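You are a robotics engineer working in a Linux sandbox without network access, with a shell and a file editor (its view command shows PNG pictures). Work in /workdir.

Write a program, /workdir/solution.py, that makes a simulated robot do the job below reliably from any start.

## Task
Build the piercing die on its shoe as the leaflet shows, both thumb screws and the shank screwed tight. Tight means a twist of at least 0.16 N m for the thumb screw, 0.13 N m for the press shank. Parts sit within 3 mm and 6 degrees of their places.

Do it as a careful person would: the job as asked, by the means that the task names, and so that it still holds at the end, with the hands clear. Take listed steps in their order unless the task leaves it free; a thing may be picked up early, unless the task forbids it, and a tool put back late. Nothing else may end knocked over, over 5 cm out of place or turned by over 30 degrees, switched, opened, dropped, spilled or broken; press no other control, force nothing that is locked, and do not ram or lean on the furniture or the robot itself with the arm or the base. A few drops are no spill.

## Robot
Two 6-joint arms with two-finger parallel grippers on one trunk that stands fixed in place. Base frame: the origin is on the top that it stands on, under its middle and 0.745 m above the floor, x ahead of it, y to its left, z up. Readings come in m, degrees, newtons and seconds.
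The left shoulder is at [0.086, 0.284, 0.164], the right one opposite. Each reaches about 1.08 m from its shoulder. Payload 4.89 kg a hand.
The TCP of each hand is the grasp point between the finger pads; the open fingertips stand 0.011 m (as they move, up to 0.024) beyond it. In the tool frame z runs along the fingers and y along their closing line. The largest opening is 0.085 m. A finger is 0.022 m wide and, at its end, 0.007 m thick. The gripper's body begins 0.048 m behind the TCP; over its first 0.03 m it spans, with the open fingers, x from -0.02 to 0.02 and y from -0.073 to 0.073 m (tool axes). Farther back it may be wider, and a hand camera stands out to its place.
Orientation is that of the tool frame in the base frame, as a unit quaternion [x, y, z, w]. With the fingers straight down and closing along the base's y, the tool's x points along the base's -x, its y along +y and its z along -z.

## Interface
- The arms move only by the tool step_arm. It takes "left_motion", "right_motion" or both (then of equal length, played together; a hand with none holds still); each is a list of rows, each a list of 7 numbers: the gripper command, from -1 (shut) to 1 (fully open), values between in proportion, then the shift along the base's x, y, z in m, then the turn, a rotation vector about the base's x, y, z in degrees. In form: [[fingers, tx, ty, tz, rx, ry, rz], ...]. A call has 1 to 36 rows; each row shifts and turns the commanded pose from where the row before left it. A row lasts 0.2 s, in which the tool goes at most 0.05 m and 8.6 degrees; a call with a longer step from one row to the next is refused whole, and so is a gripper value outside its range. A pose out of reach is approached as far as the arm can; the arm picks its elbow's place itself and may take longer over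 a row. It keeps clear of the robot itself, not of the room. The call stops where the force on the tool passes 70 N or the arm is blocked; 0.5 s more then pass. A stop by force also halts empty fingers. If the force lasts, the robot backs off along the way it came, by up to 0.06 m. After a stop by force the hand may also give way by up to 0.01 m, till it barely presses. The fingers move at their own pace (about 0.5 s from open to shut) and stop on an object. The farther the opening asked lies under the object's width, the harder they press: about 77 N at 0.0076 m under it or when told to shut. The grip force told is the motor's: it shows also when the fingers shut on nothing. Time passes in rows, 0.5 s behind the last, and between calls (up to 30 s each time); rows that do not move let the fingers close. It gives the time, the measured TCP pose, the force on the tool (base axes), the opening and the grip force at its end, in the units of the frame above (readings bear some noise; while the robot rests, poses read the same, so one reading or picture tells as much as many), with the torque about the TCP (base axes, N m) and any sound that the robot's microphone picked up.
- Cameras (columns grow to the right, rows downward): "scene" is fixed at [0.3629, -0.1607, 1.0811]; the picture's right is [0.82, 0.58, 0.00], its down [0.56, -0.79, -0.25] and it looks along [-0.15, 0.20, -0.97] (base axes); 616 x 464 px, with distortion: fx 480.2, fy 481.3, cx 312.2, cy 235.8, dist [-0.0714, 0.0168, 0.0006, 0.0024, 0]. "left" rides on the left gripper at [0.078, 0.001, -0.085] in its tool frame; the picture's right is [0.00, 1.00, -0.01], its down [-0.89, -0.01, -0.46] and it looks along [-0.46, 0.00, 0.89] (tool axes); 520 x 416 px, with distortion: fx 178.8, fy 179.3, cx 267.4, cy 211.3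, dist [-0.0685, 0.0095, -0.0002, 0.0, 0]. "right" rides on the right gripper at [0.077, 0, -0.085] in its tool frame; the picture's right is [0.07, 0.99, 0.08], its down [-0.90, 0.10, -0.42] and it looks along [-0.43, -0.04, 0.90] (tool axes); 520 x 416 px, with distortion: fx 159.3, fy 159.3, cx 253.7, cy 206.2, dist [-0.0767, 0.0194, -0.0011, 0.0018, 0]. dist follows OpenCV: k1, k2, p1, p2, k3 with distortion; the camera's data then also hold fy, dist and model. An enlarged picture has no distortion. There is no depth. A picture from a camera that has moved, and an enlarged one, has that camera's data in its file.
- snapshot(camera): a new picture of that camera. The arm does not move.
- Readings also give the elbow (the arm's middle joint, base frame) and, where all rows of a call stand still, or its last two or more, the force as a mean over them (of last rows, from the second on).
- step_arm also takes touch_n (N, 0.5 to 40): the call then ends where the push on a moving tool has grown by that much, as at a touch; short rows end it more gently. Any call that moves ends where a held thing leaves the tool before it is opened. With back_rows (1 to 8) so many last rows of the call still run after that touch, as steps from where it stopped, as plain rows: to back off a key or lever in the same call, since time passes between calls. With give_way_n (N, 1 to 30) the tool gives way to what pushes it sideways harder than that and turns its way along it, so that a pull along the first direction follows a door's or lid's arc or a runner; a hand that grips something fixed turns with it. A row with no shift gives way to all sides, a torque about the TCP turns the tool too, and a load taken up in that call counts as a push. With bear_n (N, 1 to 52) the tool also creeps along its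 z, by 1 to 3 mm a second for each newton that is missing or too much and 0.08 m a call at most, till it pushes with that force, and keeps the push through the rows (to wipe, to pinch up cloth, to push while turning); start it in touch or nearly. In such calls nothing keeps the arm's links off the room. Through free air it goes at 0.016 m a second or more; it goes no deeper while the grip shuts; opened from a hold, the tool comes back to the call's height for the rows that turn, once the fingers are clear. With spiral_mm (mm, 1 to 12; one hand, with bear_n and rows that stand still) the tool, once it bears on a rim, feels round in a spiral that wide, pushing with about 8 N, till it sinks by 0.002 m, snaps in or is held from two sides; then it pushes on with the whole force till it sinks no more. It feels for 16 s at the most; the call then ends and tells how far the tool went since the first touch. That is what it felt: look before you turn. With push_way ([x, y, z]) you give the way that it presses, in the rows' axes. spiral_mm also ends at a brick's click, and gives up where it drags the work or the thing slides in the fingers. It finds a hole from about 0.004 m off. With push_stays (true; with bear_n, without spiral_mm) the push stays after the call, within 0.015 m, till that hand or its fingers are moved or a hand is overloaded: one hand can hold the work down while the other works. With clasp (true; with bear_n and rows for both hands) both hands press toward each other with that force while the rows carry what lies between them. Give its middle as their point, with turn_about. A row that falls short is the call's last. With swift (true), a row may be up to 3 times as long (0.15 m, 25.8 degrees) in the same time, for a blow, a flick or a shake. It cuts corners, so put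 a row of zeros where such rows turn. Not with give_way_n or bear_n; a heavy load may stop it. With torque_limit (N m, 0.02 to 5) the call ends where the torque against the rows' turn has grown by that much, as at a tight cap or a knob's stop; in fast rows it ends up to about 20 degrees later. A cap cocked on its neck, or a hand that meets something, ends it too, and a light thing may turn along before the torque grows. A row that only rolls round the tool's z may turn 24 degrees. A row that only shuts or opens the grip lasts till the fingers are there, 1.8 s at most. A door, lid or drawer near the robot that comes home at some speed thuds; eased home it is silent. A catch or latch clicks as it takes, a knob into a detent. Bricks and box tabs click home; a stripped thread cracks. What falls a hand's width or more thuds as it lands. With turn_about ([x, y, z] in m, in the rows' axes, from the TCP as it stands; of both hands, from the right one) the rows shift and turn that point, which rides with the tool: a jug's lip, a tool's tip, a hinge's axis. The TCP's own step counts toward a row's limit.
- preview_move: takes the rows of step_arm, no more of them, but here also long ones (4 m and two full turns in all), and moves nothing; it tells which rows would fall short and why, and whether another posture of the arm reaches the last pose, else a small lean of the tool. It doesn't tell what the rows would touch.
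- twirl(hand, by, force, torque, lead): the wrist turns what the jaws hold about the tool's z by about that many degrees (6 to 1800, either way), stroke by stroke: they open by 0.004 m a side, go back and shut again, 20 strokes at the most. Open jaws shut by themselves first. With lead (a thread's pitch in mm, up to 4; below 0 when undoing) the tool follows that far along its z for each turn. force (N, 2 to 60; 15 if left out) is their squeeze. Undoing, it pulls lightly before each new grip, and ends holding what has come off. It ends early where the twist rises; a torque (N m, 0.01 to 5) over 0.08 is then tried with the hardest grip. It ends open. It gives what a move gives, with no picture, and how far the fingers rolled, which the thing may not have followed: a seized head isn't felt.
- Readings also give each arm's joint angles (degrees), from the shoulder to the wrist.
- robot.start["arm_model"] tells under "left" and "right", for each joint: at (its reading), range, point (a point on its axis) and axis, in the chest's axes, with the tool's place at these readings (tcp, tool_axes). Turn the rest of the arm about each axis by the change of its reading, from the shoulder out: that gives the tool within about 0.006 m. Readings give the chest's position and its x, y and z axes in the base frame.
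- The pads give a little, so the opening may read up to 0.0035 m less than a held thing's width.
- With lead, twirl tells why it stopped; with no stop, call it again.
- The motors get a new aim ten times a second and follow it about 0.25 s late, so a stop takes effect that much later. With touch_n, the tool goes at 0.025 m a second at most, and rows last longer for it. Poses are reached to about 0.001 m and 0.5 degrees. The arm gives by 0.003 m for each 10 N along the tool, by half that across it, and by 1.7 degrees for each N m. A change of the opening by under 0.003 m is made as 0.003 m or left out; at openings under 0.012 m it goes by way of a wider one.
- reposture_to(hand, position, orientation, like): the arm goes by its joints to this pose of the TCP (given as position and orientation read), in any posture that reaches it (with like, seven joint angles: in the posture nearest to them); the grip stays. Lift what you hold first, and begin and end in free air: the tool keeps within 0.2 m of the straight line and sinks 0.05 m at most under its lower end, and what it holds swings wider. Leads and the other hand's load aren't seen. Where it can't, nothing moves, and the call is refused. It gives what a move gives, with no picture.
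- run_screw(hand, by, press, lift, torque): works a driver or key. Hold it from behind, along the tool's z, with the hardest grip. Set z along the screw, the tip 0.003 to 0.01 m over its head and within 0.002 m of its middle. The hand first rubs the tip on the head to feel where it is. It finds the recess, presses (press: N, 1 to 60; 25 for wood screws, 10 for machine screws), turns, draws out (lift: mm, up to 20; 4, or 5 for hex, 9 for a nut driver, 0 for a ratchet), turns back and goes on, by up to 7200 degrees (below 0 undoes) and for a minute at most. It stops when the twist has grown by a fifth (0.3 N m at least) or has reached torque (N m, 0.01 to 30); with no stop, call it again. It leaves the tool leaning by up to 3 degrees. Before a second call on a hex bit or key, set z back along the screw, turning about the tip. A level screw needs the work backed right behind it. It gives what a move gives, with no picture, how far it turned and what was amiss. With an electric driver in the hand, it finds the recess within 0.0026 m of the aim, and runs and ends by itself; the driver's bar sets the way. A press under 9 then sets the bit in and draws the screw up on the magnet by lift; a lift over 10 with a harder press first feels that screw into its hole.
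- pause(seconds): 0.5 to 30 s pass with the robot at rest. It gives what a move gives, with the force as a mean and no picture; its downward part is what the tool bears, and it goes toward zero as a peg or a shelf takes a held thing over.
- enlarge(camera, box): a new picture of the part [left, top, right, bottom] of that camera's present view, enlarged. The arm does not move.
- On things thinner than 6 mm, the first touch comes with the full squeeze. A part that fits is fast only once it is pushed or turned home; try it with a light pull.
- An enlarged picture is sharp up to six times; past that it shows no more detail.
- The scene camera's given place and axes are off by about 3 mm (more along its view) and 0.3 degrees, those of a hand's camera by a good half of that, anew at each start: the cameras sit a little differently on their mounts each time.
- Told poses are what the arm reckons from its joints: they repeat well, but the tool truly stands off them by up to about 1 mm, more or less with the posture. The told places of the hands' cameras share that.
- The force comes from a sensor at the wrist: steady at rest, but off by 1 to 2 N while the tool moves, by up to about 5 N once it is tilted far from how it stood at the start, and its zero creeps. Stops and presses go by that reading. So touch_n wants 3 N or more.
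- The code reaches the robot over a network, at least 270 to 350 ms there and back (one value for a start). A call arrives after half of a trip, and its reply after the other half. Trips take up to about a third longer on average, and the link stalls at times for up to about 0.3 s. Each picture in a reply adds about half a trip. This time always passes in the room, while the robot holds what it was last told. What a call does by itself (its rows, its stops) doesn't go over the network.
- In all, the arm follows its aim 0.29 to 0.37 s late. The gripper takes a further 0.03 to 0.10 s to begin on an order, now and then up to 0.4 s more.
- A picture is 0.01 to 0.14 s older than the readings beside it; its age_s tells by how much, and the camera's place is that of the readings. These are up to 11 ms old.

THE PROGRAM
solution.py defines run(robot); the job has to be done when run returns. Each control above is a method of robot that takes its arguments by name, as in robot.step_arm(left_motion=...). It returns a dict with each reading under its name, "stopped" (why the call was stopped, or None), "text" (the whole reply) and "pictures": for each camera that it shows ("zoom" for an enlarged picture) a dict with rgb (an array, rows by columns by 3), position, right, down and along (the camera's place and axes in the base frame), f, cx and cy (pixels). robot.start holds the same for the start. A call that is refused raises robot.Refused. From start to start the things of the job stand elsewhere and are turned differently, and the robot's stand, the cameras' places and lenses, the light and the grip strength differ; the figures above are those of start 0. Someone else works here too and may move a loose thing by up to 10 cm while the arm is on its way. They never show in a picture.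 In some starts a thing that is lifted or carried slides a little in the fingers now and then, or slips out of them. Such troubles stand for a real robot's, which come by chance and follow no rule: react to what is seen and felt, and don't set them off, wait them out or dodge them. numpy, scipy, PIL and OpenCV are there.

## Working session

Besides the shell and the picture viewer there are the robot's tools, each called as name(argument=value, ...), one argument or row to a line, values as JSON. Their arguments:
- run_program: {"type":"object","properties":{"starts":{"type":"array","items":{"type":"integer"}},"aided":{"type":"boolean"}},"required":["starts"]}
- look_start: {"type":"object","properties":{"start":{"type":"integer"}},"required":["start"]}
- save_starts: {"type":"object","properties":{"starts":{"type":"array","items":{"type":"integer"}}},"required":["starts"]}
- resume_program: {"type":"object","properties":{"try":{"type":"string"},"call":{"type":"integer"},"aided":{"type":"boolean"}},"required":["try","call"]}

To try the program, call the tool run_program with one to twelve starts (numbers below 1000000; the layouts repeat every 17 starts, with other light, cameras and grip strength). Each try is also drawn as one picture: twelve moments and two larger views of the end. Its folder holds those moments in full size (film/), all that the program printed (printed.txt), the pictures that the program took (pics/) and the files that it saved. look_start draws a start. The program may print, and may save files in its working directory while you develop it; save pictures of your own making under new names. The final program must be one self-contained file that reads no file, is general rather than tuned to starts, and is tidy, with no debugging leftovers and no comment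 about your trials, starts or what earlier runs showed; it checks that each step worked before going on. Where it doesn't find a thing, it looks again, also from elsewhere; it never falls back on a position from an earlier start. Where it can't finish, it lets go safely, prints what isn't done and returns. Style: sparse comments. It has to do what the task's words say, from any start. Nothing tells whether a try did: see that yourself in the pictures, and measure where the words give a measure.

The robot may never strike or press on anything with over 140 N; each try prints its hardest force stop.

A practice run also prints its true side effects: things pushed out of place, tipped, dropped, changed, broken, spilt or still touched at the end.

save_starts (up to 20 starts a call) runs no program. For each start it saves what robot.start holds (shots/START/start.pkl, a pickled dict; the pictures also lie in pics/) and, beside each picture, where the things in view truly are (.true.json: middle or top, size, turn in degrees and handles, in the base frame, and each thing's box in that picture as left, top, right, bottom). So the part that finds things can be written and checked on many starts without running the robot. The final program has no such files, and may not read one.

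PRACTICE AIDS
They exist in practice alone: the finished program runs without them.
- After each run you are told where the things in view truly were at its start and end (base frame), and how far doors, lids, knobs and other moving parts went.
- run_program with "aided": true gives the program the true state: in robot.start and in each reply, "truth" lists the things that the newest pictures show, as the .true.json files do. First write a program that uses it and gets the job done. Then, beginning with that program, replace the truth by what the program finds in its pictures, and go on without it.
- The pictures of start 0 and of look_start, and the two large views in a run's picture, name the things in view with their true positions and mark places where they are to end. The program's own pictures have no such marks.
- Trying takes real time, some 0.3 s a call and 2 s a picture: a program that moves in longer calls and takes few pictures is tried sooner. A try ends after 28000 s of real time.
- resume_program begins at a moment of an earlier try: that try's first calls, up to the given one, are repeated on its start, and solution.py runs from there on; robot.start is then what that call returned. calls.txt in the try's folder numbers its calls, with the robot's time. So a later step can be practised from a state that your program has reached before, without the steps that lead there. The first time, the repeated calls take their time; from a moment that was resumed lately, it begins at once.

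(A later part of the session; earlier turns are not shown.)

```bash
cd /workdir && cat dev/src/c_find.py
```

```text
# ---------------------------------------------------------------- finding things


@dataclass(eq=False)
class Thing:
    """A part: the middle of its top face and its axes (x along a plate, z out of the top)."""

    kind: Kind
    top: np.ndarray
    axes: np.ndarray = field(default_factory=lambda: np.eye(3))
    trust: float = 1.0

    @property
    def yaw(self):
        return np.degrees(np.arctan2(self.axes[1, 0], self.axes[0, 0]))

    def at(self, points):
        return self.top + np.asarray(points) @ self.axes.T

    def local(self, points):
        return (points - self.top) @ self.axes


def corners(kind, z=0.0):
    return np.array([[-1, -1, 1], [1, -1, 1], [1, 1, 1], [-1, 1, 1]]) * [kind.length / 2, kind.width / 2, z]


def outline(kind, z=0.0):
    if not kind.length:
        return circle(0, 0, kind.width / 2, z, 24)
    c = corners(kind, z)
    return np.vstack([line(c[i - 1], c[i], int(np.linalg.norm(c[i] - c[i - 1]) / 2.5)) for i in range(4)])


def top_edges(kind):
    rims = [circle(x, y, radius, -depth) for x, y, radius, depth in kind.rims]
    return np.vstack(rims + [outline(kind)] * bool(kind.length))


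def sections(kind):
    """A round part as cylinders: radius, upper depth, lower depth."""
    if not kind.stem:
        return [(kind.width / 2, 0, kind.height)]
    head = kind.height - kind.stem[1]
    return [(kind.width / 2, 0, head), (kind.stem[0] / 2, head, kind.height)]


@cache
def surface(kind):
    """Points on a part's sides and top, too close together for a finger to pass between."""
    def spaced(low, high, step):
        return np.linspace(low, high, int((high - low) / step) + 2)

    if not kind.length:
        return np.vstack([circle(0, 0, radius, -depth, 24)[:, :3] for radius, upper, lower in sections(kind)
                          for depth in spaced(upper, lower, 12)])
    x, y = kind.length / 2, kind.width / 2
    top = [(a, b, 0) for a in spaced(-x, x, 8) for b in spaced(-y, y, 8)]
    return np.vstack([top] + [outline(kind, -depth)[:, :3] for depth in spaced(0, kind.height, 12)])


def visible_edges(kind, eye):
    """The edges of a part as seen from `eye`, a place above it in its own frame."""
    edges = [top_edges(kind)]
    distance = np.hypot(*eye[:2])
    for radius, upper, lower in [] if kind.length else sections(kind):
        upper += 2 + (kind.width / 2 - radius) * (eye[2] + upper) / (distance - kind.width / 2)
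        lower -= kind.chamfer
        if upper < lower:
            rim = circle(0, 0, radius, -lower, 64)
            edges.append(rim[rim[:, :2] @ eye[:2] > 0.3 * radius * distance])
            for side in (-1, 1):
                x, y, _ = turn(side * np.degrees(np.arccos(radius / distance))) @ eye * radius / distance
                edges.append(line((x, y, -upper), (x, y, -lower), int((lower - upper) / 3) + 6))
    return np.vstack(edges)


def bore(kind):
    return kind.rims[1][2] if kind in (BUTTON, RING, SPRING) else 0


def face_points(kind):
    if kind.length:
        x, y = 0.45 * kind.length, 0.4 * kind.width
        return np.vstack([line((-x, side * y, 0), (x, side * y, 0), 20) for side in (-1, 1)])
    return circle(0, 0, (kind.width / 2 + bore(kind)) / 2, 0, 16)


def ramp(value, zero, one):
    return np.clip((value - zero) / (one - zero), 0, 1)


def likeness(colour, log):
    """How well white-balanced log colours fit a named colour, from 0 to 1."""
    warm, yellow, light = log[..., 0] - log[..., 1], log[..., 1] - log[..., 2], log.mean(-1)
    neutral = ramp(np.hypot(warm - 0.02, yellow - 0.02), 0.17, 0.09)
    return {
        "red": lambda: ramp(warm, 0.33, 0.48),
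        "green": lambda: ramp(warm, -0.08, -0.18) * ramp(yellow, -0.1, 0.02),
        "blue": lambda: ramp(warm + yellow, -0.15, -0.33) * ramp(yellow, 0.0, -0.1),
        "brass": lambda: np.maximum(ramp(yellow, 0.1, 0.3), ramp(light, 0.5, 0.7)) * ramp(warm, 0.5, 0.35),
        "wood": lambda: ramp(warm + yellow, 0.15, 0.3) * ramp(light, -0.25, -0.05),
        "black": lambda: neutral * ramp(light, 0.45, 0.2),
        "steel": lambda: np.maximum(neutral, ramp(light, 0.6, 0.75)) * ramp(light, -0.6, -0.35),
        "grey": lambda: neutral,
    }[colour]().astype(np.float32)


class Bench:
    """What is known of the bench: the shoe, the racks, the parts that lie about and those built in."""

    SLOTS = np.array([(x, y, 0) for x in (-60, 0, 60) for y in (-25, 0, 25)])
    STAND = 0.02

    def __init__(self):
        self.mm = 0.00096
        self.white = np.zeros(3)
        self.shoe = None
        self.racks, self.loose, self.built = [], [], []

    @property
    def level(self):
        return self.shoe.top[2] - SHOE.height * self.mm

    def things(self):
        return [self.shoe] * (self.shoe is not None) + self.racks + self.loose + self.built

    def needed(self, kind):
        return KIT[kind] - sum(t.kind is kind for t in self.built)

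    def stock(self, kind):
        return sorted((t for t in self.loose if t.kind is kind), key=lambda t: -t.trust)[:self.needed(kind)]

    def missing(self):
        return [kind for kind in KIT if len(self.stock(kind)) < self.needed(kind)]

    def rest_height(self, kind):
        return self.level + RACKED.get(kind, kind.height) * self.mm + self.STAND * (kind in ON_STAND)

    def edges(self, thing):
        return placed(top_edges(thing.kind), thing.top, thing.axes, self.mm)

    def skin(self, thing):
        return thing.at(surface(thing.kind) * self.mm)

    def covers(self, thing, xy, margin=0.0):
        d = np.abs((xy - thing.top[:2]) @ thing.axes[:2, :2])
        half = np.array([thing.kind.length or thing.kind.width, thing.kind.width]) * self.mm / 2
        return (d < half + margin).all(-1)

    def search(self, views, kind, z, low, high, yaws=None, scales=(1.0,), count=1, allowed=None, tinted=True, step=None):
        """The best matches of a kind's top face at height z, as (score, thing, scale)."""
        if kind.length and yaws is None:
            rough = self.search(views, kind, z, low, high, np.arange(0, 180, 4.0), scales, count + 4, allowed, tinted, 0.0032)
            fine = [self.search(views, kind, z, t.top[:2] - 0.005, t.top[:2] + 0.005, t.yaw + np.arange(-3, 3.1, 1.5))[0]
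                    for score, t, _ in rough if score > 0.2]
            return sorted(fine, key=lambda match: -match[0])[:count]
        step = step or (0.0016 if kind.length else 0.0008)
        pad = (kind.length or kind.width) * 0.6 * self.mm + 0.004
        plane = Plane(views, z, np.array(low) - pad, np.array(high) + pad, step)
        tint = likeness(kind.colour, plane.log - self.white) if tinted else plane.seen.astype(np.float32)
        seen = plane.seen.astype(np.float32)
        options = [(yaw, scale) for yaw in (yaws if kind.length else [0.0]) for scale in scales]
        best, choice = np.zeros(seen.shape), np.zeros(seen.shape, int)
        for i, (yaw, scale) in enumerate(options):
            edges, face = (placed(e, 0, turn(yaw), self.mm * scale) for e in (top_edges(kind), face_points(kind)))
            visible = np.maximum(plane.gather(seen, face, 1), 0.6)
            score = plane.match(edges) / visible * ramp(plane.gather(tint * seen, face, 1) / visible, 0.2, 0.75)
            choice[score > best] = i
            best = np.maximum(best, score)
        if bore(kind):
            light = np.ascontiguousarray(plane.log.mean(2))
            inside = plane.gather(light, circle(0, 0, bore(kind) * 0.5 * self.mm), 1)
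            best *= ramp(plane.gather(light, face, 1) - inside, 0.02, 0.15)
        best *= ((plane.xy >= low) & (plane.xy <= high)).all(2)
        if allowed:
            best *= allowed(plane.xy)
        found = []
        for _ in range(count):
            cell = np.unravel_index(best.argmax(), best.shape)
            yaw, scale = options[choice[cell]]
            found.append((best[cell], Thing(kind, np.r_[plane.xy[cell], z], turn(yaw)), scale))
            best[self.covers(found[-1][1], plane.xy, kind.width * self.mm * 0.2)] = 0
        return found

    def refine(self, views, thing, rise=0.0002, bands=(0.0015, 0.0008, 0.0005)):
        """Fits a level part; its height may stray by about `rise`."""
        def moved(p):
            return Thing(thing.kind, p[:3], turn(p[3]))

        spread = [0.003, 0.003, rise, 2.0 if thing.kind.length else 0.001]
        p, support = fit(views, lambda p, _: self.edges(moved(p)), [*thing.top, thing.yaw], spread, bands)
        return moved(p), support

    def find_near(self, views, thing, reach, rise=0.0002):
        """The thing as the pictures show it within `reach` of where it should be, or None."""
        yaws = thing.yaw + np.arange(-6, 6.1, 1.5) if thing.kind.length else None
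        score, found, _ = self.search(views, thing.kind, thing.top[2], thing.top[:2] - reach, thing.top[:2] + reach, yaws)[0]
        if score < 0.35:
            return None
        found, support = self.refine(views, found, rise)
        return found if support > 0.3 else None

    def find_built(self, view, plate):
        """A built-in plate, by the edges that no other part hides and by the shank's top; None if it isn't seen."""
        edges, above = self.edges(plate), [t for t in self.built if t.top[2] > plate.top[2] + 0.003]
        for thing in above:
            sight = view.place - edges[:, :3]
            passing = edges[:, :3] + np.linspace(0, thing.top[2] - plate.top[2], 5)[:, None, None] * sight / sight[:, 2:]
            edges = edges[~self.covers(thing, passing[..., :2]).any(0)]
        shanks = [self.edges(Thing(SHANK, np.r_[plate.top[:2], t.top[2]])) for t in above if t.kind is SHANK]
        model = np.vstack([edges] + shanks) - np.r_[plate.top, 0, 0, 0]

        def moved(p, _=None):
            return placed(model, plate.top + (p[0], p[1], 0), turn(p[2]))

        steps = np.arange(-4.8, 4.9, 0.8)
        options = np.array([(x / 1000, y / 1000, yaw) for x in steps for y in steps for yaw in steps])
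        best = options[edge_scores(view, np.array([moved(p) for p in options]), 1.5).argmax()]
        p, support = fit([view], moved, best, [0.001, 0.001, 1], (0.001, 0.0005))
        return Thing(plate.kind, plate.top + (p[0], p[1], 0), turn(p[2]) @ plate.axes) if support > 0.3 else None

    def find_held(self, view, tool, held, doubt):
        """A held part in the tool frame; it counts as slid where that fits the picture better by over `doubt`."""
        model = placed(visible_edges(held.kind, held.local(tool.local(view.place)) / self.mm), 0, held.axes, self.mm)

        def slid(p, _=None):
            return placed(model, tool.at(held.top + p[:3]), tool.axes @ pitched(p[3]))

        tilts = np.linspace(-16, 16, 2 * int(max(held.kind.length / 2, held.kind.height) / 8) + 1)
        options = np.array([(x, 0, z, t) for x in np.arange(-7, 7.1) / 1000 for z in np.arange(-4, 14.1) / 1000 for t in tilts])
        scores = edge_scores(view, np.array([slid(p) for p in options]), max(0.0004 / view.pixel(tool.at(held.top)), 1))
        size = np.linalg.norm(options / [0.002, 1, 0.003, 4], axis=1)
        best = (scores - 0.02 * size).argmax()
        if scores[best] < scores[size < 0.65].max() + doubt:
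            return held
        p = fit([view], slid, options[best], [0.0005, 0.0003, 0.001, 1], (0.001, 0.0005, 0.0003))[0]
        return Thing(held.kind, held.top + p[:3] * [1, 0, 1], pitched(p[3]) @ held.axes)

    def open_bench(self, xy):
        local = (xy - self.shoe.top[:2]) @ self.shoe.axes[:2, :2]
        free = (local[..., 1] > -0.25) & (np.linalg.norm(xy, axis=-1) > 0.058)
        for base in BASES.values():
            free &= np.linalg.norm(xy - base, axis=-1) > 0.085
        for thing in [self.shoe] + self.racks:
            free &= ~self.covers(thing, xy)
        return free

    def merged(self, views, low, high, old, matches):
        """What the matches show, and of the old things those that the pictures cannot show."""
        things = [t for t in old if not self.in_view(views, t, low, high)]
        for score, match, _ in matches:
            known = any(t.kind is match.kind and np.linalg.norm(match.top - t.top) < 0.004 for t in old)
            if score > (0.35 if known or match.kind in RACKED else 0.48):
                thing = self.refine(views, match, 0.001 if match.kind.length else 0.0002, (0.002, 0.001))[0]
                shown = np.any([v.sees(self.edges(thing)[:, :3]) for v in views], axis=0).mean()
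                thing.trust = (score + 0.15 * known) * shown
                things.append(thing)
        kept = []
        for thing in sorted(things, key=lambda t: (not t.kind.length, -t.trust)):
            if not any(self.covers(k, thing.top[:2], 0.011 if k.kind in RACKED else 0.003) for k in kept):
                kept.append(thing)
        return kept

    def rack_load(self, views, low, high, rack, kinds):
        slots, matches = rack.at(self.SLOTS * self.mm)[:, :2], []
        for kind in kinds:
            def in_slot(xy):
                return np.linalg.norm(xy[..., None, :] - slots, axis=-1).min(-1) < 0.003 + 0.1 * kind.height * self.mm

            matches += self.search(views, kind, self.rest_height(kind), rack.top[:2] - 0.08, rack.top[:2] + 0.08,
                                   count=self.needed(kind), allowed=in_slot)
        return self.merged(views, low, high, [t for t in self.loose if t.kind in kinds and self.covers(rack, t.top[:2])], matches)

    def update(self, views, low, high):
        """Brings the racks and the loose parts up to date, as far as the pictures show this area."""
        old, self.racks = self.racks, []
        matches = self.search(views, RACK, self.rest_height(RACK), low, high, count=2, allowed=self.open_bench)
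        self.racks = self.merged(views, low, high, old, matches)[:2]
        matches = [match for kind in KIT if kind not in RACKED and self.needed(kind) for match in
                   self.search(views, kind, self.rest_height(kind), low, high, count=self.needed(kind) + 1, allowed=self.open_bench)]
        old = [t for t in self.loose if not any(self.covers(rack, t.top[:2]) for rack in self.racks)]
        loose = self.merged(views, low, high, old, matches)
        loose = [t for t in loose if t.kind.length or not any(p.kind.length and self.covers(p, t.top[:2]) for p in loose)]
        for rack in self.racks:
            loads = [self.rack_load(views, low, high, rack, kinds) for kinds in RACK_LOADS]
            loose += max(loads, key=lambda load: sum(t.trust for t in load))
        self.loose = loose

    def notice(self, view, xy, reach):
        """Adds parts that have newly turned up within `reach` of xy; returns whether there are any."""
        def vacant(places):
            return self.open_bench(places) & ~np.any([self.covers(t, places, 0.008) for t in self.things()], axis=0)

        matches = [self.search([view], kind, self.rest_height(kind), xy - reach, xy + reach, allowed=vacant)[0]
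                   for kind in (BUTTON, RING, SPRING) if self.needed(kind)]
        new = [thing for score, thing, _ in matches if score > 0.6]
        self.loose += new
        return bool(new)

    def in_view(self, views, thing, low, high):
        inside = (thing.top[:2] > low).all() and (thing.top[:2] < high).all()
        rim = thing.at(outline(thing.kind)[:, :3] * self.mm * 1.15)
        return inside and any(v.sees(rim).all() and unit(v.place - thing.top)[2] > 0.8 for v in views)
```

```bash
cd /workdir && cat dev/src/d_arm.py dev/src/e_move.py
```

```text
# ---------------------------------------------------------------- arms

BASES = {"right": np.array([0.06, -0.42]), "left": np.array([0.06, 0.42])}
SHOULDER_Z, UPPER_ARM, FOREARM, WRIST, SIDE_OFFSET, HAND = 0.164, 0.427, 0.392, 0.1, 0.134, 0.242
DOWN = np.diag([-1.0, 1.0, -1.0])
WIDEST = 0.085
SQUEEZE = 0.009  # the opening asked lies this far under a part's width


def tip_reach(opening):
    """How far the fingertips stand beyond the TCP."""
    return 0.024 - 0.053 * (1 - np.sqrt(1 - (opening / 0.114 - 0.087) ** 2))


def hand_boxes(opening):
    """Fingers, body and (last) camera as boxes (low, high) in the tool frame."""
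    tip, y = tip_reach(opening), opening / 2
    fingers = [((-0.011, y, tip - 0.012), (0.011, y + 0.008, tip)),
               ((-0.011, y, tip - 0.038), (0.011, y + 0.014, tip - 0.012)),
               ((-0.02, y + 0.004, -0.048), (0.02, y + 0.034, tip - 0.038))]
    mirrored = [((a[0], -b[1], a[2]), (b[0], -a[1], b[2])) for a, b in fingers]
    body = [((-0.02, -0.073, -0.08), (0.02, 0.073, -0.048)), ((-0.04, -0.045, -0.2), (0.04, 0.045, -0.07))]
    return np.array(fingers + mirrored + body + [((0.04, -0.025, -0.13), (0.105, 0.025, -0.068))])


def box_corners(box):
    return np.array([[box[i][0], box[j][1], box[k][2]] for i in (0, 1) for j in (0, 1) for k in (0, 1)])


def tool_axes(pose):
    """A pose is [x, y, z, yaw, pitch]: fingers down, turned by yaw, then pitched about the closing line."""
    return turn(pose[3]) @ DOWN @ pitched(pose[4])


def hand_gap(pose, opening, points, load=None):
    """The least distance from the hand and the box of its load to the points; below 0 where they lie inside."""
    local = (points[np.linalg.norm(points[:, :2] - pose[:2], axis=1) < 0.17] - pose[:3]) @ tool_axes(pose)
    if not len(local):
        return 0.1
    boxes = hand_boxes(opening) if load is None else np.vstack([hand_boxes(opening), [load]])
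    outside = np.maximum(boxes[:, 0] - local[:, None], local[:, None] - boxes[:, 1])
    return float((np.linalg.norm(np.maximum(outside, 0), axis=2) + np.minimum(outside.max(2), 0)).min())


class Arm:
    def __init__(self, robot, name, readings):
        self.robot, self.name, self.readings = robot, name, readings
        self.base = BASES[name]
        self.side = 1 if name == "right" else -1
        self.asked = WIDEST
        self.held = None  # in the tool frame
        self.fix = np.zeros(6)
        self.lens = robot.start["pictures"][name]
        self.eye = (self.lens["position"] - self.position) @ self.axes
        self.eye_axes = np.array([self.lens[k] for k in ("right", "down", "along")]) @ self.axes

    def reading(self, what):
        return np.array(self.readings[f"{self.name}_{what}"], float)

    @property
    def position(self):
        return self.reading("position")

    @property
    def axes(self):
        return Rotation.from_quat(self.reading("orientation")).as_matrix()

    @property
    def tool(self):
        return Thing(None, self.position, self.axes)

    @property
    def opening(self):
        return float(self.reading("opening"))

    @property
    def pose(self):
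        joints, axes = self.reading("joint angles"), self.axes
        rough = self.side * (joints[0] - joints[6])
        yaw = rough + wrap(np.degrees(np.arctan2(-axes[0, 1], axes[1, 1])) - rough)
        return np.r_[self.position, yaw, np.degrees(np.arcsin(axes[2, 0]))]

    def call(self, control, **arguments):
        reply = getattr(self.robot, control)(**arguments)
        self.readings.update({k: v for k, v in reply.items() if k.startswith(("left_", "right_"))})
        if self.held and self.opening < self.asked + SQUEEZE - 0.0045:
            name, self.held = self.held.kind.name, None
            raise Slipped(f"the {name} slipped out of the fingers")
        return reply

    # Polar poses are [bearing, distance, z, yaw, pitch] about the arm's base; bearings grow toward the other arm.
    def polar(self, pose):
        x, y = pose[:2] - self.base
        return np.r_[np.degrees(np.arctan2(self.side * y, x)), np.hypot(x, y), pose[2:]]

    def cartesian(self, polar):
        a = np.radians(polar[0])
        return np.r_[self.base + polar[1] * np.array([np.cos(a), self.side * np.sin(a)]), polar[2:]]

    def facing(self, swing, reach, z):
        """The pose with the first joint at `swing` and the last one centred."""
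        bearing = swing + np.degrees(np.arctan2(SIDE_OFFSET, reach))
        return self.cartesian([bearing, np.hypot(reach, SIDE_OFFSET), z, self.side * swing, 0])

    def posture(self, pose):
        """The first joint's angle, the wrist's reach, and points along the upper arm's axis; None if out of reach."""
        along = tool_axes(pose)[:, 2]
        bearing, distance, z = self.polar(pose[:3] - HAND * along)
        if distance <= SIDE_OFFSET:
            return None
        swing = bearing - np.degrees(np.arcsin(SIDE_OFFSET / distance))
        ahead, aside, _ = (turn(self.side * swing) * [1, self.side, 1]).T
        reach = np.sqrt(distance**2 - SIDE_OFFSET**2)
        wrist = np.array([reach, z - SHOULDER_Z]) - WRIST * unit(np.array([-along[2], along @ ahead]))
        span = np.linalg.norm(wrist)
        if not 0.12 < span < UPPER_ARM + FOREARM - 0.004:
            return None
        lean = np.arctan2(*wrist) - np.arccos((UPPER_ARM**2 + span**2 - FOREARM**2) / (2 * UPPER_ARM * span))
        shoulder = np.r_[self.base, SHOULDER_Z] + 0.14 * aside
        upper = UPPER_ARM * (np.sin(lean) * ahead + np.cos(lean) * UP)
        return swing, reach, shoulder + np.linspace(0, 1, 9)[:, None] * upper

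    def trace(self, waypoints):
        """Poses a row apart along arcs about the base."""
        poses = []
        for a, b in zip(waypoints, waypoints[1:]):
            a, b = self.polar(a), self.polar(b)
            d = np.abs(b - a)
            length = np.linalg.norm([np.radians(d[0]) * max(a[1], b[1]), d[1], d[2]])
            count = int(np.ceil(max(length / 0.04, d[0] / 8, np.hypot(d[3], d[4]) / 8) - 0.01))
            poses += [self.cartesian(a + (b - a) * (i + 1) / count) for i in range(count)]
        return poses or [waypoints[-1]]

    def row(self, shift=(0, 0, 0), spin=(0, 0, 0)):
        return [float(v) for v in (2 * np.clip(self.asked / WIDEST, 0, 1) - 1, *shift, *spin)]

    def rows(self, poses, split=True):
        rows, position, axes = [], self.position, self.axes
        for pose in poses:
            shift = pose[:3] - position
            spin = Rotation.from_matrix(tool_axes(pose) @ axes.T).as_rotvec(degrees=True)
            count = int(max(np.linalg.norm(shift) / 0.048, np.linalg.norm(spin) / 8.5)) + 1 if split else 1
            rows += [self.row(shift / count, spin / count)] * count
            position, axes = pose[:3], tool_axes(pose)
        return rows

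    def play(self, rows, **options):
        """Runs the rows; returns why they were stopped, or None."""
        for i in range(0, len(rows), 36):
            stopped = self.call("step_arm", **{f"{self.name}_motion": rows[i:i + 36]}, **options)["stopped"]
            if stopped:
                return stopped
        return None

    def can_follow(self, poses):
        chosen = np.unique(np.linspace(0, len(poses) - 1, 36).round().astype(int))
        rows = self.rows([poses[i] for i in chosen], split=False)
        return "fall short" not in self.robot.preview_move(**{f"{self.name}_motion": rows})["text"]

    def follow(self, poses):
        stopped = self.play(self.rows(poses) + [self.row()])
        if stopped or np.linalg.norm(self.position - poses[-1][:3]) > 0.005:
            raise Trouble(f"the {self.name} arm did not arrive ({stopped or 'it fell short'})")

    def settle(self, pose, point=(0, 0, 0.03)):
        """Trims the pose until this point of the tool frame stands where it should."""
        for _ in range(6):
            spin = Rotation.from_matrix(tool_axes(pose) @ self.axes.T).as_rotvec(degrees=True)
            miss = pose[:3] - self.position + (tool_axes(pose) - self.axes) @ point
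            if np.linalg.norm(miss) > 0.003 or np.abs(spin).max() > 0.5:
                self.follow(self.trace([self.pose, pose]))
            elif np.linalg.norm(miss * [1, 1, 0.4]) > 0.0005:
                self.play([self.row(0.7 * miss), self.row()])
            else:
                break

    def slide(self, rise, pace=0.005, **options):
        count = int(abs(rise) / pace) + 1
        return self.play([self.row(UP * rise / count)] * count, **options)

    def back_off(self, height):
        """Rises straight to this height, also where the arm has been bent by a push."""
        for _ in range(3):
            if height - self.position[2] > 0.0015:
                self.slide(height - self.position[2], 0.012)

    def bear(self, force, rows=6, **options):
        """Pushes down, and yields to what pushes the tool sideways."""
        aside = np.clip(self.reading("force") * [0.00015, 0.00015, 0], -0.002, 0.002) * (not options)
        self.play([self.row(aside / 2)] * 2 + [self.row()] * rows, bear_n=force, push_way=[0, 0, -1], **options)

    def jaws(self, opening):
        self.asked, self.held = opening, None
        self.play([self.row()] * 2)

    def grip(self, width):
        """Shuts on a part; returns whether the fingers found its width."""
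        self.jaws(width - SQUEEZE)
        return -0.004 < self.opening - width < 0.0015

    def look(self, points):
        """An enlarged picture of these points from the hand's camera."""
        lens, axes = self.lens, self.axes
        local = ((points - self.position) @ axes - self.eye) @ self.eye_axes.T
        local = np.column_stack([np.clip(local[:, :2] / np.maximum(local[:, 2:], 0.01), -1.5, 1.5), np.ones(len(local))])
        matrix = np.array([[lens["f"], 0, lens["cx"]], [0, lens.get("fy", lens["f"]), lens["cy"]], [0, 0, 1]])
        pixels = cv2.projectPoints(local, np.zeros(3), np.zeros(3), matrix, np.array(lens.get("dist", np.zeros(5)), float))[0][:, 0]
        size = np.array(lens["rgb"].shape[1::-1])
        low, high = np.clip(pixels.min(0), 0, size), np.clip(pixels.max(0), 0, size)
        half = size * np.clip(((high - low) / size).max(), 0.2, 1) / 2
        middle = np.clip((low + high) / 2, half, size - half)
        box = [int(round(v)) for v in (*(middle - half), *(middle + half))]
        picture = self.robot.enlarge(camera=self.name, box=box)["pictures"]["zoom"]
        boxes = hand_boxes(self.opening)[:-1] + [[-0.0007], [0.0007]]
        hulls = [self.position + np.maximum(box_corners(b), [-1, -1, -0.085]) @ axes.T for b in boxes]
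        return View(picture, self.fix, hulls)


def around(point, radius):
    return circle(point[0], point[1], radius, point[2], 12)[:, :3]


# ---------------------------------------------------------------- getting about

WALL_BEHIND_SHOE = 0.39  # as far back as an elbow's axis may go
FLASK = np.array([-0.55, 0.39])  # in the shoe's frame
LEAFLET_BOARD = np.array([(x, 0.27 + 0.4 * z, z) for x in np.arange(-0.25, 0.26, 0.02) for z in np.arange(0.04, 0.3, 0.02)])
POST_BEARING = 76  # beyond this bearing the camera post is in the way


def column(centre, radius, top):
    return np.vstack([circle(*centre, radius, z, 36)[:, :3] for z in np.arange(0, top, 0.02)])


ROBOT_BODY = np.vstack([column((0, 0), 0.056, 0.11), column((0, 0), 0.03, 0.5)] + [column(b, 0.068, 0.24) for b in BASES.values()])


class Mover:
    """Moves one arm at a time over the bench while the other stands folded upright."""

    def __init__(self, robot, bench):
        readings = dict(robot.start)
        self.arms = [Arm(robot, name, readings) for name in ("right", "left")]
        self.bench = bench
        self.folded = {}

    @property
    def working(self):
        return min(self.arms, key=lambda arm: arm in self.folded)

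    def other(self, arm):
        return self.arms[arm is self.arms[0]]

    def obstacles(self, without=None):
        return np.vstack([self.bench.skin(t) for t in self.bench.things() if t is not without] + [np.zeros((0, 3))])

    def fixtures(self):
        return np.vstack([ROBOT_BODY, self.bench.shoe.at(LEAFLET_BOARD)]) if self.bench.shoe else ROBOT_BODY

    def sweep_is_clear(self, arm, start, end):
        """Whether the low shoulder housing passes the tall parts between these angles of the first joint."""
        points = self.obstacles()
        for point in points[points[:, 2] > 0.094]:
            bearing, distance, _ = arm.polar(point)
            if distance < 0.215 and min(start, end) + 68 < bearing < max(start, end) + 112:
                return False
        return True

    def arm_is_clear(self, arm, pose):
        posture = arm.posture(pose)
        if posture is None or posture[1] < 0.205:
            return False
        upper, shoe = posture[2], self.bench.shoe
        if shoe is None:
            return upper[-1, 0] > -0.13
        local = shoe.local(upper)
        return local[-1, 1] < WALL_BEHIND_SHOE and np.linalg.norm(local[upper[:, 2] < 0.36, :2] - FLASK, axis=1).min() > 0.125

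    def way_for(self, arm, xy):
        """The best angle of the other arm's first joint for work at xy, and the room that it leaves."""
        idle = self.other(arm)
        now = self.folded.get(idle, 20)
        options = [(swing, np.linalg.norm(idle.cartesian([swing + 90, 0.14]) - xy))
                   for swing in (now, 45, -160) if swing == now or self.sweep_is_clear(idle, now, swing)]
        return max(options, key=lambda option: min(option[1], 0.26))

    def fold(self, arm):
        if arm not in self.folded:
            self.travel(arm, arm.facing(20, 0.42, max(arm.position[2], 0.3)))
            arm.follow(arm.trace([arm.pose, arm.facing(20, 0.38, 0.58), arm.facing(20, 0.16, 0.7)]))
            self.folded[arm] = 20

    def swing(self, arm, angle):
        if self.folded[arm] != angle:
            arm.follow(arm.trace([arm.pose, arm.facing(angle, 0.16, 0.7)]))
            self.folded[arm] = angle

    def bring_in(self, arm, xy):
        """Makes this arm the working one, with room at xy."""
        idle = self.other(arm)
        self.fold(idle)
        angle = self.way_for(arm, xy)[0]
        if angle != self.folded[idle] and np.linalg.norm(arm.position[:2] - idle.base) < 0.45:
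            self.travel(arm, arm.facing(25, 0.42, 0.23))
        self.swing(idle, angle)
        if arm in self.folded:
            self.swing(arm, 20)
            arm.follow(arm.trace([arm.pose, arm.facing(20, 0.38, 0.58), arm.facing(25, 0.42, 0.3)]))
            del self.folded[arm]

    def routes(self, arm, start, goal):
        """Ways to the goal that rise, cross above the parts and around the post, and sink."""
        def gates(pose):
            bearing, distance = arm.polar(pose)[:2]
            if bearing < POST_BEARING + 3:
                return [pose]
            options = (0.33, 0.29, 0.38) if distance < 0.42 else (distance + 0.03, distance + 0.09, distance - 0.04)
            return [pose] + [arm.cartesian([POST_BEARING, d, *pose[2:]]) for d in options]

        def gap(poses, z, points):
            return min(hand_gap(np.r_[p[:2], z, p[3:]], opening, points, load) for p in poses)

        bench, load, lowest = self.bench, None, 0.025
        if arm.held:
            skin = bench.skin(arm.held)
            load, lowest = (skin.min(0), skin.max(0)), skin[:, 2].max()
        opening, points, fixtures = max(arm.asked, arm.opening), self.obstacles(), self.fixtures()
        low = min(start[2], goal[2])
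        margin = min(0.02, gap([start, goal], low, fixtures) - 0.002)
        if bench.shoe:
            low = max(low, bench.level + SPRING.height * bench.mm + 0.012 + lowest)
        turning_room = [tuple(np.r_[0.24, 0, pose[2:]] for pose in (start, goal))]
        for first, last in [(a, b) for a in gates(start) for b in gates(goal)] + turning_room:
            flat = [start] + arm.trace([start, first, last, goal])
            z = next(z for z in np.arange(low, 0.6, 0.01) if gap(flat, z, points) > 0.015)
            across = [np.r_[p[:2], max(p[2], z), p[3:]] for p in (start, first, last, goal)]
            poses = arm.trace([start] + across + [goal])
            if gap(flat, z, fixtures) > margin and all(self.arm_is_clear(arm, p) for p in poses):
                yield poses

    def travel(self, arm, goal):
        if not self.try_travel(arm, goal):
            raise Trouble(f"the {arm.name} arm has no clear way")

    def try_travel(self, arm, goal, *onward):
        """Goes to the goal if there is a way to it and on to the further poses."""
        for poses in self.routes(arm, arm.pose, goal):
            if len(poses) + len(onward) < 3 or arm.can_follow(poses + list(onward)):
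                arm.follow(poses)
                return True
        return False

    def try_visit(self, arm, opening, goal, *onward):
        """The same with an empty hand, changing arms where need be."""
        if self.way_for(arm, goal[:2])[1] < 0.19 or not self.arm_is_clear(arm, goal):
            return False
        self.bring_in(arm, goal[:2])
        if opening > arm.opening + 0.003 and hand_gap(arm.pose, opening, self.obstacles()) < 0.008:
            arm.back_off(arm.position[2] + 0.08)
        arm.asked = opening
        return self.try_travel(arm, goal, *onward)

    def yaws(self, arm, xy, given=None):
        """Tool yaws within the wrist's range at xy: any, or those along a given line."""
        bearing, distance, _ = arm.polar(np.r_[xy, 0])
        centre = arm.side * (bearing - np.degrees(np.arcsin(min(SIDE_OFFSET / distance, 1))))
        if given is None:
            return centre + np.arange(-150, 151, 10.0), centre
        offsets = wrap(given + np.array([0, 180]) - centre)
        return centre + offsets[np.abs(offsets) < 168], centre
```

```bash
cd /workdir && cat dev/src/f_job.py
```

```text
# ---------------------------------------------------------------- the job


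@dataclass(frozen=True)
class Seat:
    """Where a part ends, in drawing units in the shoe's frame."""

    kind: Kind
    x: float
    y: float
    top: float
    entry: float  # how far above this it meets its hole or pillar
    rest: float = 0  # how far above this it stays till it is pressed or screwed home
    drop: float = 0  # how far above this it is let go, where the fingers have no room


def both(kind, x, top, entry, **more):
    return [Seat(kind, side * x, 0, top, entry, **more) for side in (-1, 1)]


PUNCH_PLATE_SEAT, TOP_PLATE_SEAT = Seat(PUNCH_PLATE, 0, 0, 74, 18), Seat(TOP_PLATE, 0, 0, 88, 10)
LEAFLET = [
    both(BUTTON, PUNCH_X, 12, 12, rest=9) + [Seat(PIN, x, y, 17.6, 12.4) for x, y in PIN_SEATS],
    both(PILLAR, PILLAR_X, 82, 26),
    both(RING, PILLAR_X, 18, 82, drop=5),
    [Seat(STRIPPER, 0, 0, 26, 64, drop=5)],
    both(SPRING, PILLAR_X, 64, 56),
    [PUNCH_PLATE_SEAT],
    both(PUNCH, PUNCH_X, 84, 52, drop=4.5),
    [TOP_PLATE_SEAT],
    both(SCREW, SCREW_X, 108, 19.5, rest=5.5),
    [Seat(SHANK, 0, 0, 130, 8, rest=7)],
]


def raised(pose, rise):
    return pose + np.r_[0, 0, rise, 0, 0]


class Job:
    def __init__(self, robot):
        self.robot = robot
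        self.bench = Bench()
        self.mover = Mover(robot, self.bench)
        self.shoe_for = {}
        self.deck = Thing(PUNCH_PLATE, np.zeros(3))  # how the uppermost plate lies in the shoe's frame
        self.taken = None  # the held part as it stood
        self.fitted = {}
        self.tight = set()

    # ---- getting to know the bench

    def find_shoe(self, arm):
        bench = self.bench
        for y, yaw in ((0, 60), (0.13, 60), (-0.13, 20), (0, -20)):
            if self.mover.try_visit(arm, WIDEST, np.r_[(0.2, y, 0.22) + 0.05 * turn(yaw)[:, 0], yaw, 0]):
                view = arm.look(around((0.18, y, 0.02), 0.18))
                score, shoe, scale = bench.search([view], SHOE, 0.025, (0.08, y - 0.1), (0.3, y + 0.1), np.arange(66, 115, 1.5),
                                                  np.arange(0.92, 1.09, 0.02), tinted=False)[0]
                if score > 0.55:
                    bench.shoe, bench.mm = shoe, bench.mm * scale
                    return
        raise Trouble("the shoe was not found")

    def feel_shoe(self, arm):
        """The height of the shoe's top, by a light touch."""
        spot = self.bench.shoe.at(np.array([0, -36, 0]) * self.bench.mm)
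        arm.asked = 0.0
        self.mover.travel(arm, np.r_[spot + UP * (tip_reach(0) + 0.018), arm.side * 90, 0])
        arm.jaws(0.0)
        if not arm.slide(-0.04, 0.001, touch_n=4):
            raise Trouble("the shoe was not felt")
        height = arm.position[2] - tip_reach(0)
        arm.slide(0.03, 0.02)
        arm.asked = WIDEST
        return height

    def calibrate(self, arm):
        """Measures the shoe and this hand's camera mount together, from views all round."""
        bench = self.bench
        self.mover.bring_in(arm, bench.shoe.top[:2])
        height = self.feel_shoe(arm)
        guess = Thing(SHOE, np.r_[bench.shoe.top[:2], height], bench.shoe.axes)
        model, views, marks = top_edges(SHOE), [], []
        for yaw, aside, rise in ((90, 0.02, 0.09), (150, 0.07, 0.17), (210, 0.03, 0.11), (30, 0.07, 0.11), (-50, 0.04, 0.13)):
            yaw *= arm.side
            self.mover.travel(arm, np.r_[guess.top + turn(yaw) @ (aside, 0, rise), yaw, 0])
            view = arm.look(guess.at(corners(SHOE) * bench.mm * 1.2))
            score, shoe, scale = bench.search([view], SHOE, height, guess.top[:2] - 0.015, guess.top[:2] + 0.015,
                                              guess.yaw + np.arange(-2, 2.1), np.arange(0.94, 1.065, 0.012), tinted=False, step=0.001)[0]
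            if score > 0.5:
                def flat(p, _=None):
                    return placed(model, (p[0], p[1], height), turn(p[2]), p[3])

                p = fit([view], flat, [*shoe.top[:2], shoe.yaw, bench.mm * scale], [0.003, 0.003, 2, 2e-5])[0]
                views.append(view)
                marks.append(view.project(flat(p)[::8, :3]))
        if len(views) < 4:
            raise Trouble(f"the {arm.name} camera did not see the shoe well enough")

        def joint(p, view):
            view.correct(p[4:])
            return placed(model, (p[0], p[1], height), turn(p[2]), p[3])

        def misses(change):
            seen = [view.project(joint(start + change * spread, view)[::8, :3]) for view in views]
            return np.r_[(np.array(seen) - marks).ravel(), change]

        start = np.r_[guess.top[:2], guess.yaw, bench.mm, np.zeros(6)]
        spread = np.array([0.02, 0.02, 5, 5e-5] + [0.002] * 3 + [0.004] * 3)
        p = start + least_squares(misses, np.zeros(10)).x * spread
        p = fit(views, joint, p, spread, (0.001, 0.0006))[0]
        arm.fix, bench.mm = p[4:], p[3]
        bench.shoe = self.shoe_for[arm] = Thing(SHOE, np.r_[p[:2], height], turn(p[2]))
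        face = bench.shoe.at(face_points(SHOE)[:, :3] * bench.mm)
        bench.white = np.median(np.vstack([sample(v.log, v.project(face)[None])[0][v.sees(face)] for v in views]), axis=0)

    def look_over(self, arm, xy, views, turned=0):
        """Looks down on the bench about xy, from as nearly above it as the arm gets."""
        yaw = arm.side * (90 + turned)
        for short in (0, 0.05, 0.1, 0.16):
            stand = xy + short * unit((0.3, 0.1 * arm.side) - xy) + 0.03 * turn(yaw)[:2, 0]
            if self.mover.try_visit(arm, WIDEST, np.r_[stand, 0.23, yaw, 0]):
                views.append(arm.look(around((*xy, 0.02), 0.18)))
                self.bench.update(views, xy - 0.19, xy + 0.19)
                return

    def views_of(self, point, radius, rise):
        """Pictures of the place about a point from up to three sides, all by one hand."""
        mover, xy, views = self.mover, point[:2], []
        points, fixtures = mover.obstacles(), mover.fixtures()
        for arm in sorted(mover.arms, key=lambda arm: 0.25 * (arm in mover.folded) - arm.side * xy[1]):
            views, (yaws, centre) = [], mover.yaws(arm, xy)
            for short, yaw in product((0, 0.04, 0.08, 0.13), sorted(yaws[::3], key=lambda yaw: abs(yaw - centre))):
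                pose = np.r_[xy + short * unit((0.3, 0) - xy) + 0.025 * turn(yaw)[:2, 0], point[2] + rise, yaw, 0]
                while hand_gap(pose, WIDEST, points) < 0.02:
                    pose[2] += 0.01
                eye = pose[:3] + tool_axes(pose) @ arm.eye
                new = len(views) < 3 and all(np.linalg.norm((eye - view.place)[:2]) > 0.07 for view in views)
                if new and hand_gap(pose, WIDEST, fixtures) > 0.03 and mover.try_visit(arm, WIDEST, pose):
                    views.append(arm.look(around(point, radius)))
            if len(views) > 1:
                break
        return views

    def survey(self, arm, turned=0):
        """Looks over the middle of the bench and the other arm's half of it; a turned survey goes farther out."""
        views = []
        for x, y in [(0.27, 0.04), (0.27, 0.29)] + [(0.32, 0.5)] * bool(turned) + [(0.05, 0.21)]:
            self.look_over(arm, np.array([x, arm.side * y]), views, turned)

    def search_again(self):
        """Looks for missing parts from other places."""
        mover = self.mover
        for turned in (55, -45):
            for arm in (mover.working, mover.other(mover.working)):
                if self.bench.missing():
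                    self.survey(arm, turned)

    def take_stock(self):
        for arm in sorted(self.mover.arms, key=lambda arm: -arm.polar(arm.position)[0]):
            self.mover.fold(arm)
        self.find_shoe(self.mover.arms[0])
        for arm in self.mover.arms:
            self.calibrate(arm)
            self.survey(arm)
        self.search_again()

    # ---- picking

    def grip_pose(self, thing, yaw, pitch=0):
        kind, mm = thing.kind, self.bench.mm
        pose = np.r_[thing.top - UP * kind.grip * mm / 2, yaw, pitch]
        along = tool_axes(pose)[:, 2]
        overlap = (kind.grip * mm / 2 - 0.011 * abs(np.sin(np.radians(pitch)))) / -along[2]
        pose[:3] -= along * (tip_reach(kind.width * mm) - overlap)
        return pose

    def grasps(self, thing):
        """Ways to take the thing, best first, as (cost, arm, pose, opening)."""
        mover, kind, mm = self.mover, thing.kind, self.bench.mm
        points, fixtures, options = mover.obstacles(thing), mover.fixtures(), []
        opening = kind.width * mm + 0.012
        for arm in mover.arms:
            if mover.way_for(arm, thing.top[:2])[1] < 0.19:
                continue
            yaws, centre = mover.yaws(arm, thing.top[:2], thing.yaw if kind.length else None)
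            for pitch in (0, -10, 10, -20, 20):
                for yaw in yaws:
                    pose = self.grip_pose(thing, yaw, pitch)
                    if not all(mover.arm_is_clear(arm, raised(pose, rise)) for rise in (0, 0.04 + kind.height * mm)):
                        continue
                    gap = min(hand_gap(raised(pose, rise), opening, points) for rise in (0, 0.02))
                    room = min(hand_gap(raised(pose, rise), opening, fixtures) for rise in (0, 0.06))
                    if gap > 0.0005 and room > 0:
                        cost = (abs(pitch) / 5 + 1.5 * (arm in mover.folded) + abs(yaw - centre) / 300
                                + 6 * ramp(gap, 0.012, 0) ** 2 + 5 * ramp(room, 0.045, 0) ** 2)
                        options.append((cost, arm, pose, opening))
        return sorted(options, key=lambda option: option[0])

    def hover_over(self, things):
        """Brings a hand above one of the things; returns that thing, the arm and its grip pose."""
        tries = Counter()
        options = sorted(((*grasp, thing) for thing in things for grasp in self.grasps(thing)), key=lambda option: option[0])
        for _, arm, pose, opening, thing in options:
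            key = thing, arm, pose[3] // 60, pose[4]
            tries[key] += 1
            if tries[key] < 3 and self.mover.try_visit(arm, opening, raised(pose, thing.kind.grip * self.bench.mm + 0.025), pose):
                return thing, arm, pose
        raise Trouble(f"no hand can get at the {things[0].kind.name}")

    def look_at(self, arm, thing, margin=0.012):
        kind, mm = thing.kind, self.bench.mm
        if kind.length:
            return arm.look(thing.at(corners(kind) * mm + np.sign(corners(kind)) * margin))
        return arm.look(around(thing.top, kind.width * mm / 2 + margin))

    def close_on(self, arm, thing, pose):
        """Goes down on the thing and grips it; where that fails, lets go and rises."""
        kind, mm, hover = thing.kind, self.bench.mm, arm.position[2]
        arm.settle(raised(pose, kind.grip * mm + 0.008))
        if arm.slide(pose[2] - arm.position[2], 0.003, touch_n=6):
            if arm.position[2] > pose[2] + 0.004:
                arm.back_off(hover)
                return False
            arm.slide(0.0025)
        opening = arm.asked
        if not arm.grip(kind.width * mm):
            arm.jaws(opening)
            arm.back_off(hover)
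            return False
        up = unit(thing.axes[:, 2] @ arm.axes * [1, 0, 1])
        arm.held = Thing(kind, arm.tool.local(thing.top) * [1, 0, 1], np.column_stack([np.cross((0, 1, 0), up), (0, 1, 0), up]))
        self.taken = thing
        return True

    def pick(self, kind):
        """Takes up a part of this kind, first any that is in the way on the shoe; returns the arm that holds it."""
        bench = self.bench
        for _ in range(8):
            if not bench.stock(kind):
                self.search_again()
            stock = bench.stock(kind)
            if not stock:
                raise Trouble(f"no {kind.name} was found")
            thing, arm, pose = self.hover_over([t for t in stock if bench.covers(bench.shoe, t.top[:2])] or stock)
            view = self.look_at(arm, thing, 0.035)
            found = bench.find_near([view], thing, 0.006, 0.001 if kind in ON_STAND else 0.0001)
            if found and bench.notice(view, found.top[:2], 0.05):
                continue
            bench.loose.remove(thing)
            if found and self.close_on(arm, found, self.grip_pose(found, pose[3] + wrap(found.yaw - thing.yaw), pose[4])):
                arm.slide(0.035, 0.006)
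                return arm
            self.look_over(arm, thing.top[:2], [])
        raise Trouble(f"no {kind.name} could be picked up")

    # ---- placing

    def seat_for(self, arm, seat):
        shoe = self.shoe_for[arm]
        place = self.deck.at(np.array([seat.x, seat.y, seat.top]) * self.bench.mm)
        return Thing(seat.kind, shoe.at(place), shoe.axes @ self.deck.axes)

    def holding_pose(self, held, top, yaw):
        pose = np.r_[top, yaw, np.degrees(np.arcsin(held.axes[0, 2]))]
        pose[:3] -= tool_axes(pose) @ held.top
        return pose

    def go_above(self, arm, target, pose_at, opening, rise):
        """Goes `rise` above the pose at the target whose yaw leaves the hand most room; returns that yaw."""
        mover = self.mover
        yaws, centre = mover.yaws(arm, target.top[:2], target.yaw if target.kind.length else None)
        points, fixtures = mover.obstacles(), mover.fixtures()
        points = points[np.linalg.norm(points[:, :2] - target.top[:2], axis=1) > 0.01]

        def cost(yaw):
            gap, room = (hand_gap(pose_at(yaw), opening, p) for p in (points, fixtures))
            return (6 * ramp(gap, 0.015, -0.005) ** 2 + 6 * ramp(room, 0.03, -0.01) ** 2
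                    + abs(yaw - centre) / 300 + abs(yaw - arm.pose[3]) / 600)

        for yaw in sorted(yaws, key=cost):
            if mover.try_travel(arm, raised(pose_at(yaw), rise), pose_at(yaw)):
                return yaw
        raise Trouble(f"the {arm.name} arm does not get to the {target.kind.name}'s place")

    def check_grip(self, arm, doubt):
        skin = arm.tool.at(self.bench.skin(arm.held))
        view = arm.look(skin + 0.014 * unit(skin - skin.mean(0)))
        arm.held = self.bench.find_held(view, arm.tool, arm.held, doubt)

    def insert(self, arm, seat, target):
        """Feels the held part into its seat and lets go; returns how far above its place it was then."""
        kind, mm = seat.kind, self.bench.mm
        entry, rest, release = seat.entry * mm, (seat.rest + seat.drop) * mm, kind.width * mm + 0.008
        yaw = self.go_above(arm, target, lambda y: self.holding_pose(arm.held, target.top + UP * rest, y), release, entry + 0.028)
        for doubt in (0.15, 0.05, -1):
            self.check_grip(arm, doubt)
            home = self.holding_pose(arm.held, target.top, yaw)
            arm.settle(raised(home, entry + 0.007), arm.held.at(-UP * kind.height * mm))
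            for spiral in (0, 0, 3, 6):
                arm.slide(home[2] + rest - 0.005 * (not seat.drop) - arm.position[2], 0.002, touch_n=7)
                if arm.position[2] - home[2] > rest + 0.0012:
                    arm.bear(12, **({"spiral_mm": spiral} if spiral else {}))
                left = arm.position[2] - home[2]
                if left < rest + 0.0012 or (spiral and left < max(rest + 0.002, min(entry - 0.005, 0.005))):
                    arm.jaws(release)
                    arm.back_off(home[2] + rest + 0.025 + max(kind.grip * mm, entry * (kind in (RING, SPRING, STRIPPER))))
                    return left
            arm.back_off(home[2] + entry + 0.028)
        raise Trouble(f"the {kind.name} does not go into its place")

    def touch_top(self, arm, target, force=0):
        """Sets the shut fingertips on a built-in part, pressing it if it stands high; returns how high it stands."""
        def pose_at(yaw):
            return np.r_[target.top + UP * tip_reach(0), yaw, 0]

        arm.asked = 0.0
        pose = pose_at(self.go_above(arm, target, pose_at, 0.0, 0.03))
        arm.settle(raised(pose, 0.022))
        arm.slide(-0.028, 0.0015, touch_n=5)
        for _ in range(4):
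            if force and arm.position[2] - pose[2] > 0.0005:
                arm.bear(force, 10)
        height = arm.position[2] - pose[2]
        arm.back_off(pose[2] + 0.03)
        return height

    def view_deck(self):
        """Measures how the uppermost plate lies, since the pillars have play; returns whether it was seen."""
        bench, arm = self.bench, self.mover.working
        shoe = self.shoe_for[arm]
        plate = self.seat_for(arm, TOP_PLATE_SEAT if TOP_PLATE_SEAT in self.fitted else PUNCH_PLATE_SEAT)
        height = max(t.top[2] for t in bench.built) + 0.04
        for yaw in shoe.yaw - 90 + arm.side * np.array([0, 40]):
            if self.mover.try_visit(arm, WIDEST, np.r_[plate.top[:2] + 0.07 * turn(yaw)[:2, 0], height, yaw, 0]):
                found = bench.find_built(self.look_at(arm, plate), plate)
                if found:
                    self.deck = Thing(plate.kind, shoe.local(found.top) * [1, 1, 0], shoe.axes.T @ found.axes)
                    return True
        return False

    def fit_part(self, seat):
        """Builds a part in and makes sure that it sits; one that stands high counts as loose again."""
        bench, kind = self.bench, seat.kind
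        if PUNCH_PLATE_SEAT in self.fitted:
            self.view_deck()
        arm = self.pick(kind)
        target = self.seat_for(arm, seat)
        left = self.insert(arm, seat, target)
        bench.loose.append(target)
        threaded = kind in (RING, SPRING) or kind.twist
        if not threaded and not (left < 0.0015 and kind is not BUTTON and bench.find_near([self.look_at(arm, target)], target, 0.0025)):
            height = self.touch_top(arm, target, kind.push)
            if abs(height) > 0.002:
                target.top[2] += height
                raise Trouble(f"the {kind.name} does not sit in its place")
        bench.loose.remove(target)
        bench.built.append(target)
        self.fitted[seat] = target

    # ---- screwing

    def turn_in(self, seat, degrees):
        """Turns a set-in part by about so much, or till it is tight; returns whether it is."""
        kind, mover, mm = seat.kind, self.mover, self.bench.mm
        if seat not in self.fitted:
            self.fit_part(seat)
        self.view_deck()
        arm = mover.working
        target, opening = self.seat_for(arm, seat), kind.width * mm + 0.009
        rise = self.touch_top(arm, target)
        if not -0.003 < rise < seat.rest * mm + 0.006:
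            self.bench.built.remove(self.fitted.pop(seat))
            self.bench.loose.append(Thing(kind, target.top + UP * rise))
            raise Trouble(f"the {kind.name} does not stand in its thread")
        yaws = mover.yaws(arm, target.top[:2])[0]
        clear = yaws[[hand_gap(self.grip_pose(target, yaw), opening, mover.fixtures()) > 0.025 for yaw in yaws]]
        sweep = max(np.split(clear, np.flatnonzero(np.diff(clear) > 15) + 1), key=len)[-25:][::np.sign(degrees)]
        home, stroke, stops = self.grip_pose(target, sweep[-1]), float(sweep[-1] - sweep[0]), 0
        torque = kind.twist + 0.14 if degrees > 0 else 0.8
        arm.asked = opening
        mover.travel(arm, raised(home, rise + kind.grip * mm + 0.02))
        arm.settle(raised(home, rise + kind.grip * mm + 0.008))
        if not arm.slide(home[2] + rise - arm.position[2], 0.004, touch_n=6):
            for _ in range(int(degrees / stroke) + 1):
                reply = arm.call("twirl", hand=arm.name, by=stroke, force=15, torque=torque, lead=float(np.copysign(1.5, stroke)))
                stops = stops + 1 if "torque asked" in reply["text"] else 0
                if stops == 2:
                    break
                rise = np.clip(arm.position[2] - home[2], 0, rise + 0.002 * (degrees < 0))
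                arm.settle(raised(home, rise))
        arm.jaws(opening)
        arm.back_off(home[2] + rise + kind.grip * mm + 0.025)
        return stops == 2

    def tighten(self, seat):
        """Screws a part down; one that jams above the plate is undone for another try."""
        if not self.turn_in(seat, 3200):
            raise Trouble(f"the {seat.kind.name} does not get tight")
        arm = self.mover.working
        if abs(self.touch_top(arm, self.seat_for(arm, seat))) > 0.002:
            self.turn_in(seat, -900)
            raise Trouble(f"the {seat.kind.name} jams in its thread")
        self.tight.add(seat)

    def centre_deck(self):
        """Sets the finished stack upright within the play of its pillars."""
        arm, mm = self.mover.working, self.bench.mm
        ends = np.array([(-PILLAR_X, 0, 0), (PILLAR_X, 0, 0)]) * mm
        for _ in range(4):
            if not self.view_deck() or np.linalg.norm(self.deck.at(ends) - ends, axis=1).max() < 0.0013:
                break
            plate, shoe = self.seat_for(arm, TOP_PLATE_SEAT), self.shoe_for[arm]
            opening = arm.asked = TOP_PLATE.width * mm + 0.012
            yaw = self.go_above(arm, plate, lambda y: self.grip_pose(plate, y), opening, 0.075)
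            height = arm.position[2]
            if self.close_on(arm, plate, self.grip_pose(plate, yaw)):
                goal = self.holding_pose(arm.held, shoe.top, yaw + wrap(shoe.yaw - plate.yaw))
                arm.held = None
                arm.play(arm.rows([np.r_[goal[:2], arm.position[2], goal[3], 0]]) + [arm.row()])
                arm.jaws(opening)
                arm.back_off(height)

    # ---- the whole

    def clear_up(self):
        """Puts a held part back where it was taken, and lifts the open hand clear."""
        arm = self.mover.working
        if arm.held:
            try:
                self.insert(arm, Seat(self.taken.kind, 0, 0, 0, entry=15), self.taken)
                self.bench.loose.append(self.taken)
            except Trouble:
                if arm.held:
                    arm.slide(self.bench.level - arm.position[2], 0.004, touch_n=7)
        if arm not in self.mover.folded:
            arm.jaws(min(arm.opening + 0.008, WIDEST))
            arm.back_off(0.2)

    def persist(self, step, *arguments):
        for tries_left in (3, 2, 1, 0):
            try:
                return step(*arguments)
            except (Trouble, self.robot.Refused) as trouble:
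                self.clear_up()
                if not tries_left:
                    raise
                print(f"Trying again: {trouble}.")

    def build(self):
        self.persist(self.take_stock)
        for seats in LEAFLET:
            for seat in seats:
                self.persist(self.fit_part, seat)
            if seats[0].kind.twist:
                for seat in seats[1:]:  # every thread is started before the first clamps the plate
                    self.persist(self.turn_in, seat, 600)
                for seat in seats:
                    self.persist(self.tighten, seat)
        self.persist(self.centre_deck)

    def undone(self):
        seats = [s for seats in LEAFLET for s in seats if s not in (self.tight if s.kind.twist else self.fitted)]
        return ", ".join(f"{count} x {name}" for name, count in Counter(s.kind.name for s in seats).items())


def run(robot):
    job = Job(robot)
    try:
        job.build()
    except (Trouble, robot.Refused) as trouble:
        print(f"Stopped: {trouble}.")
    print(f"Not done: {job.undone()}." if job.undone() else "The die is built and screwed tight.")
    with suppress(Trouble, robot.Refused):
        job.clear_up()
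        job.mover.fold(job.mover.working)
```

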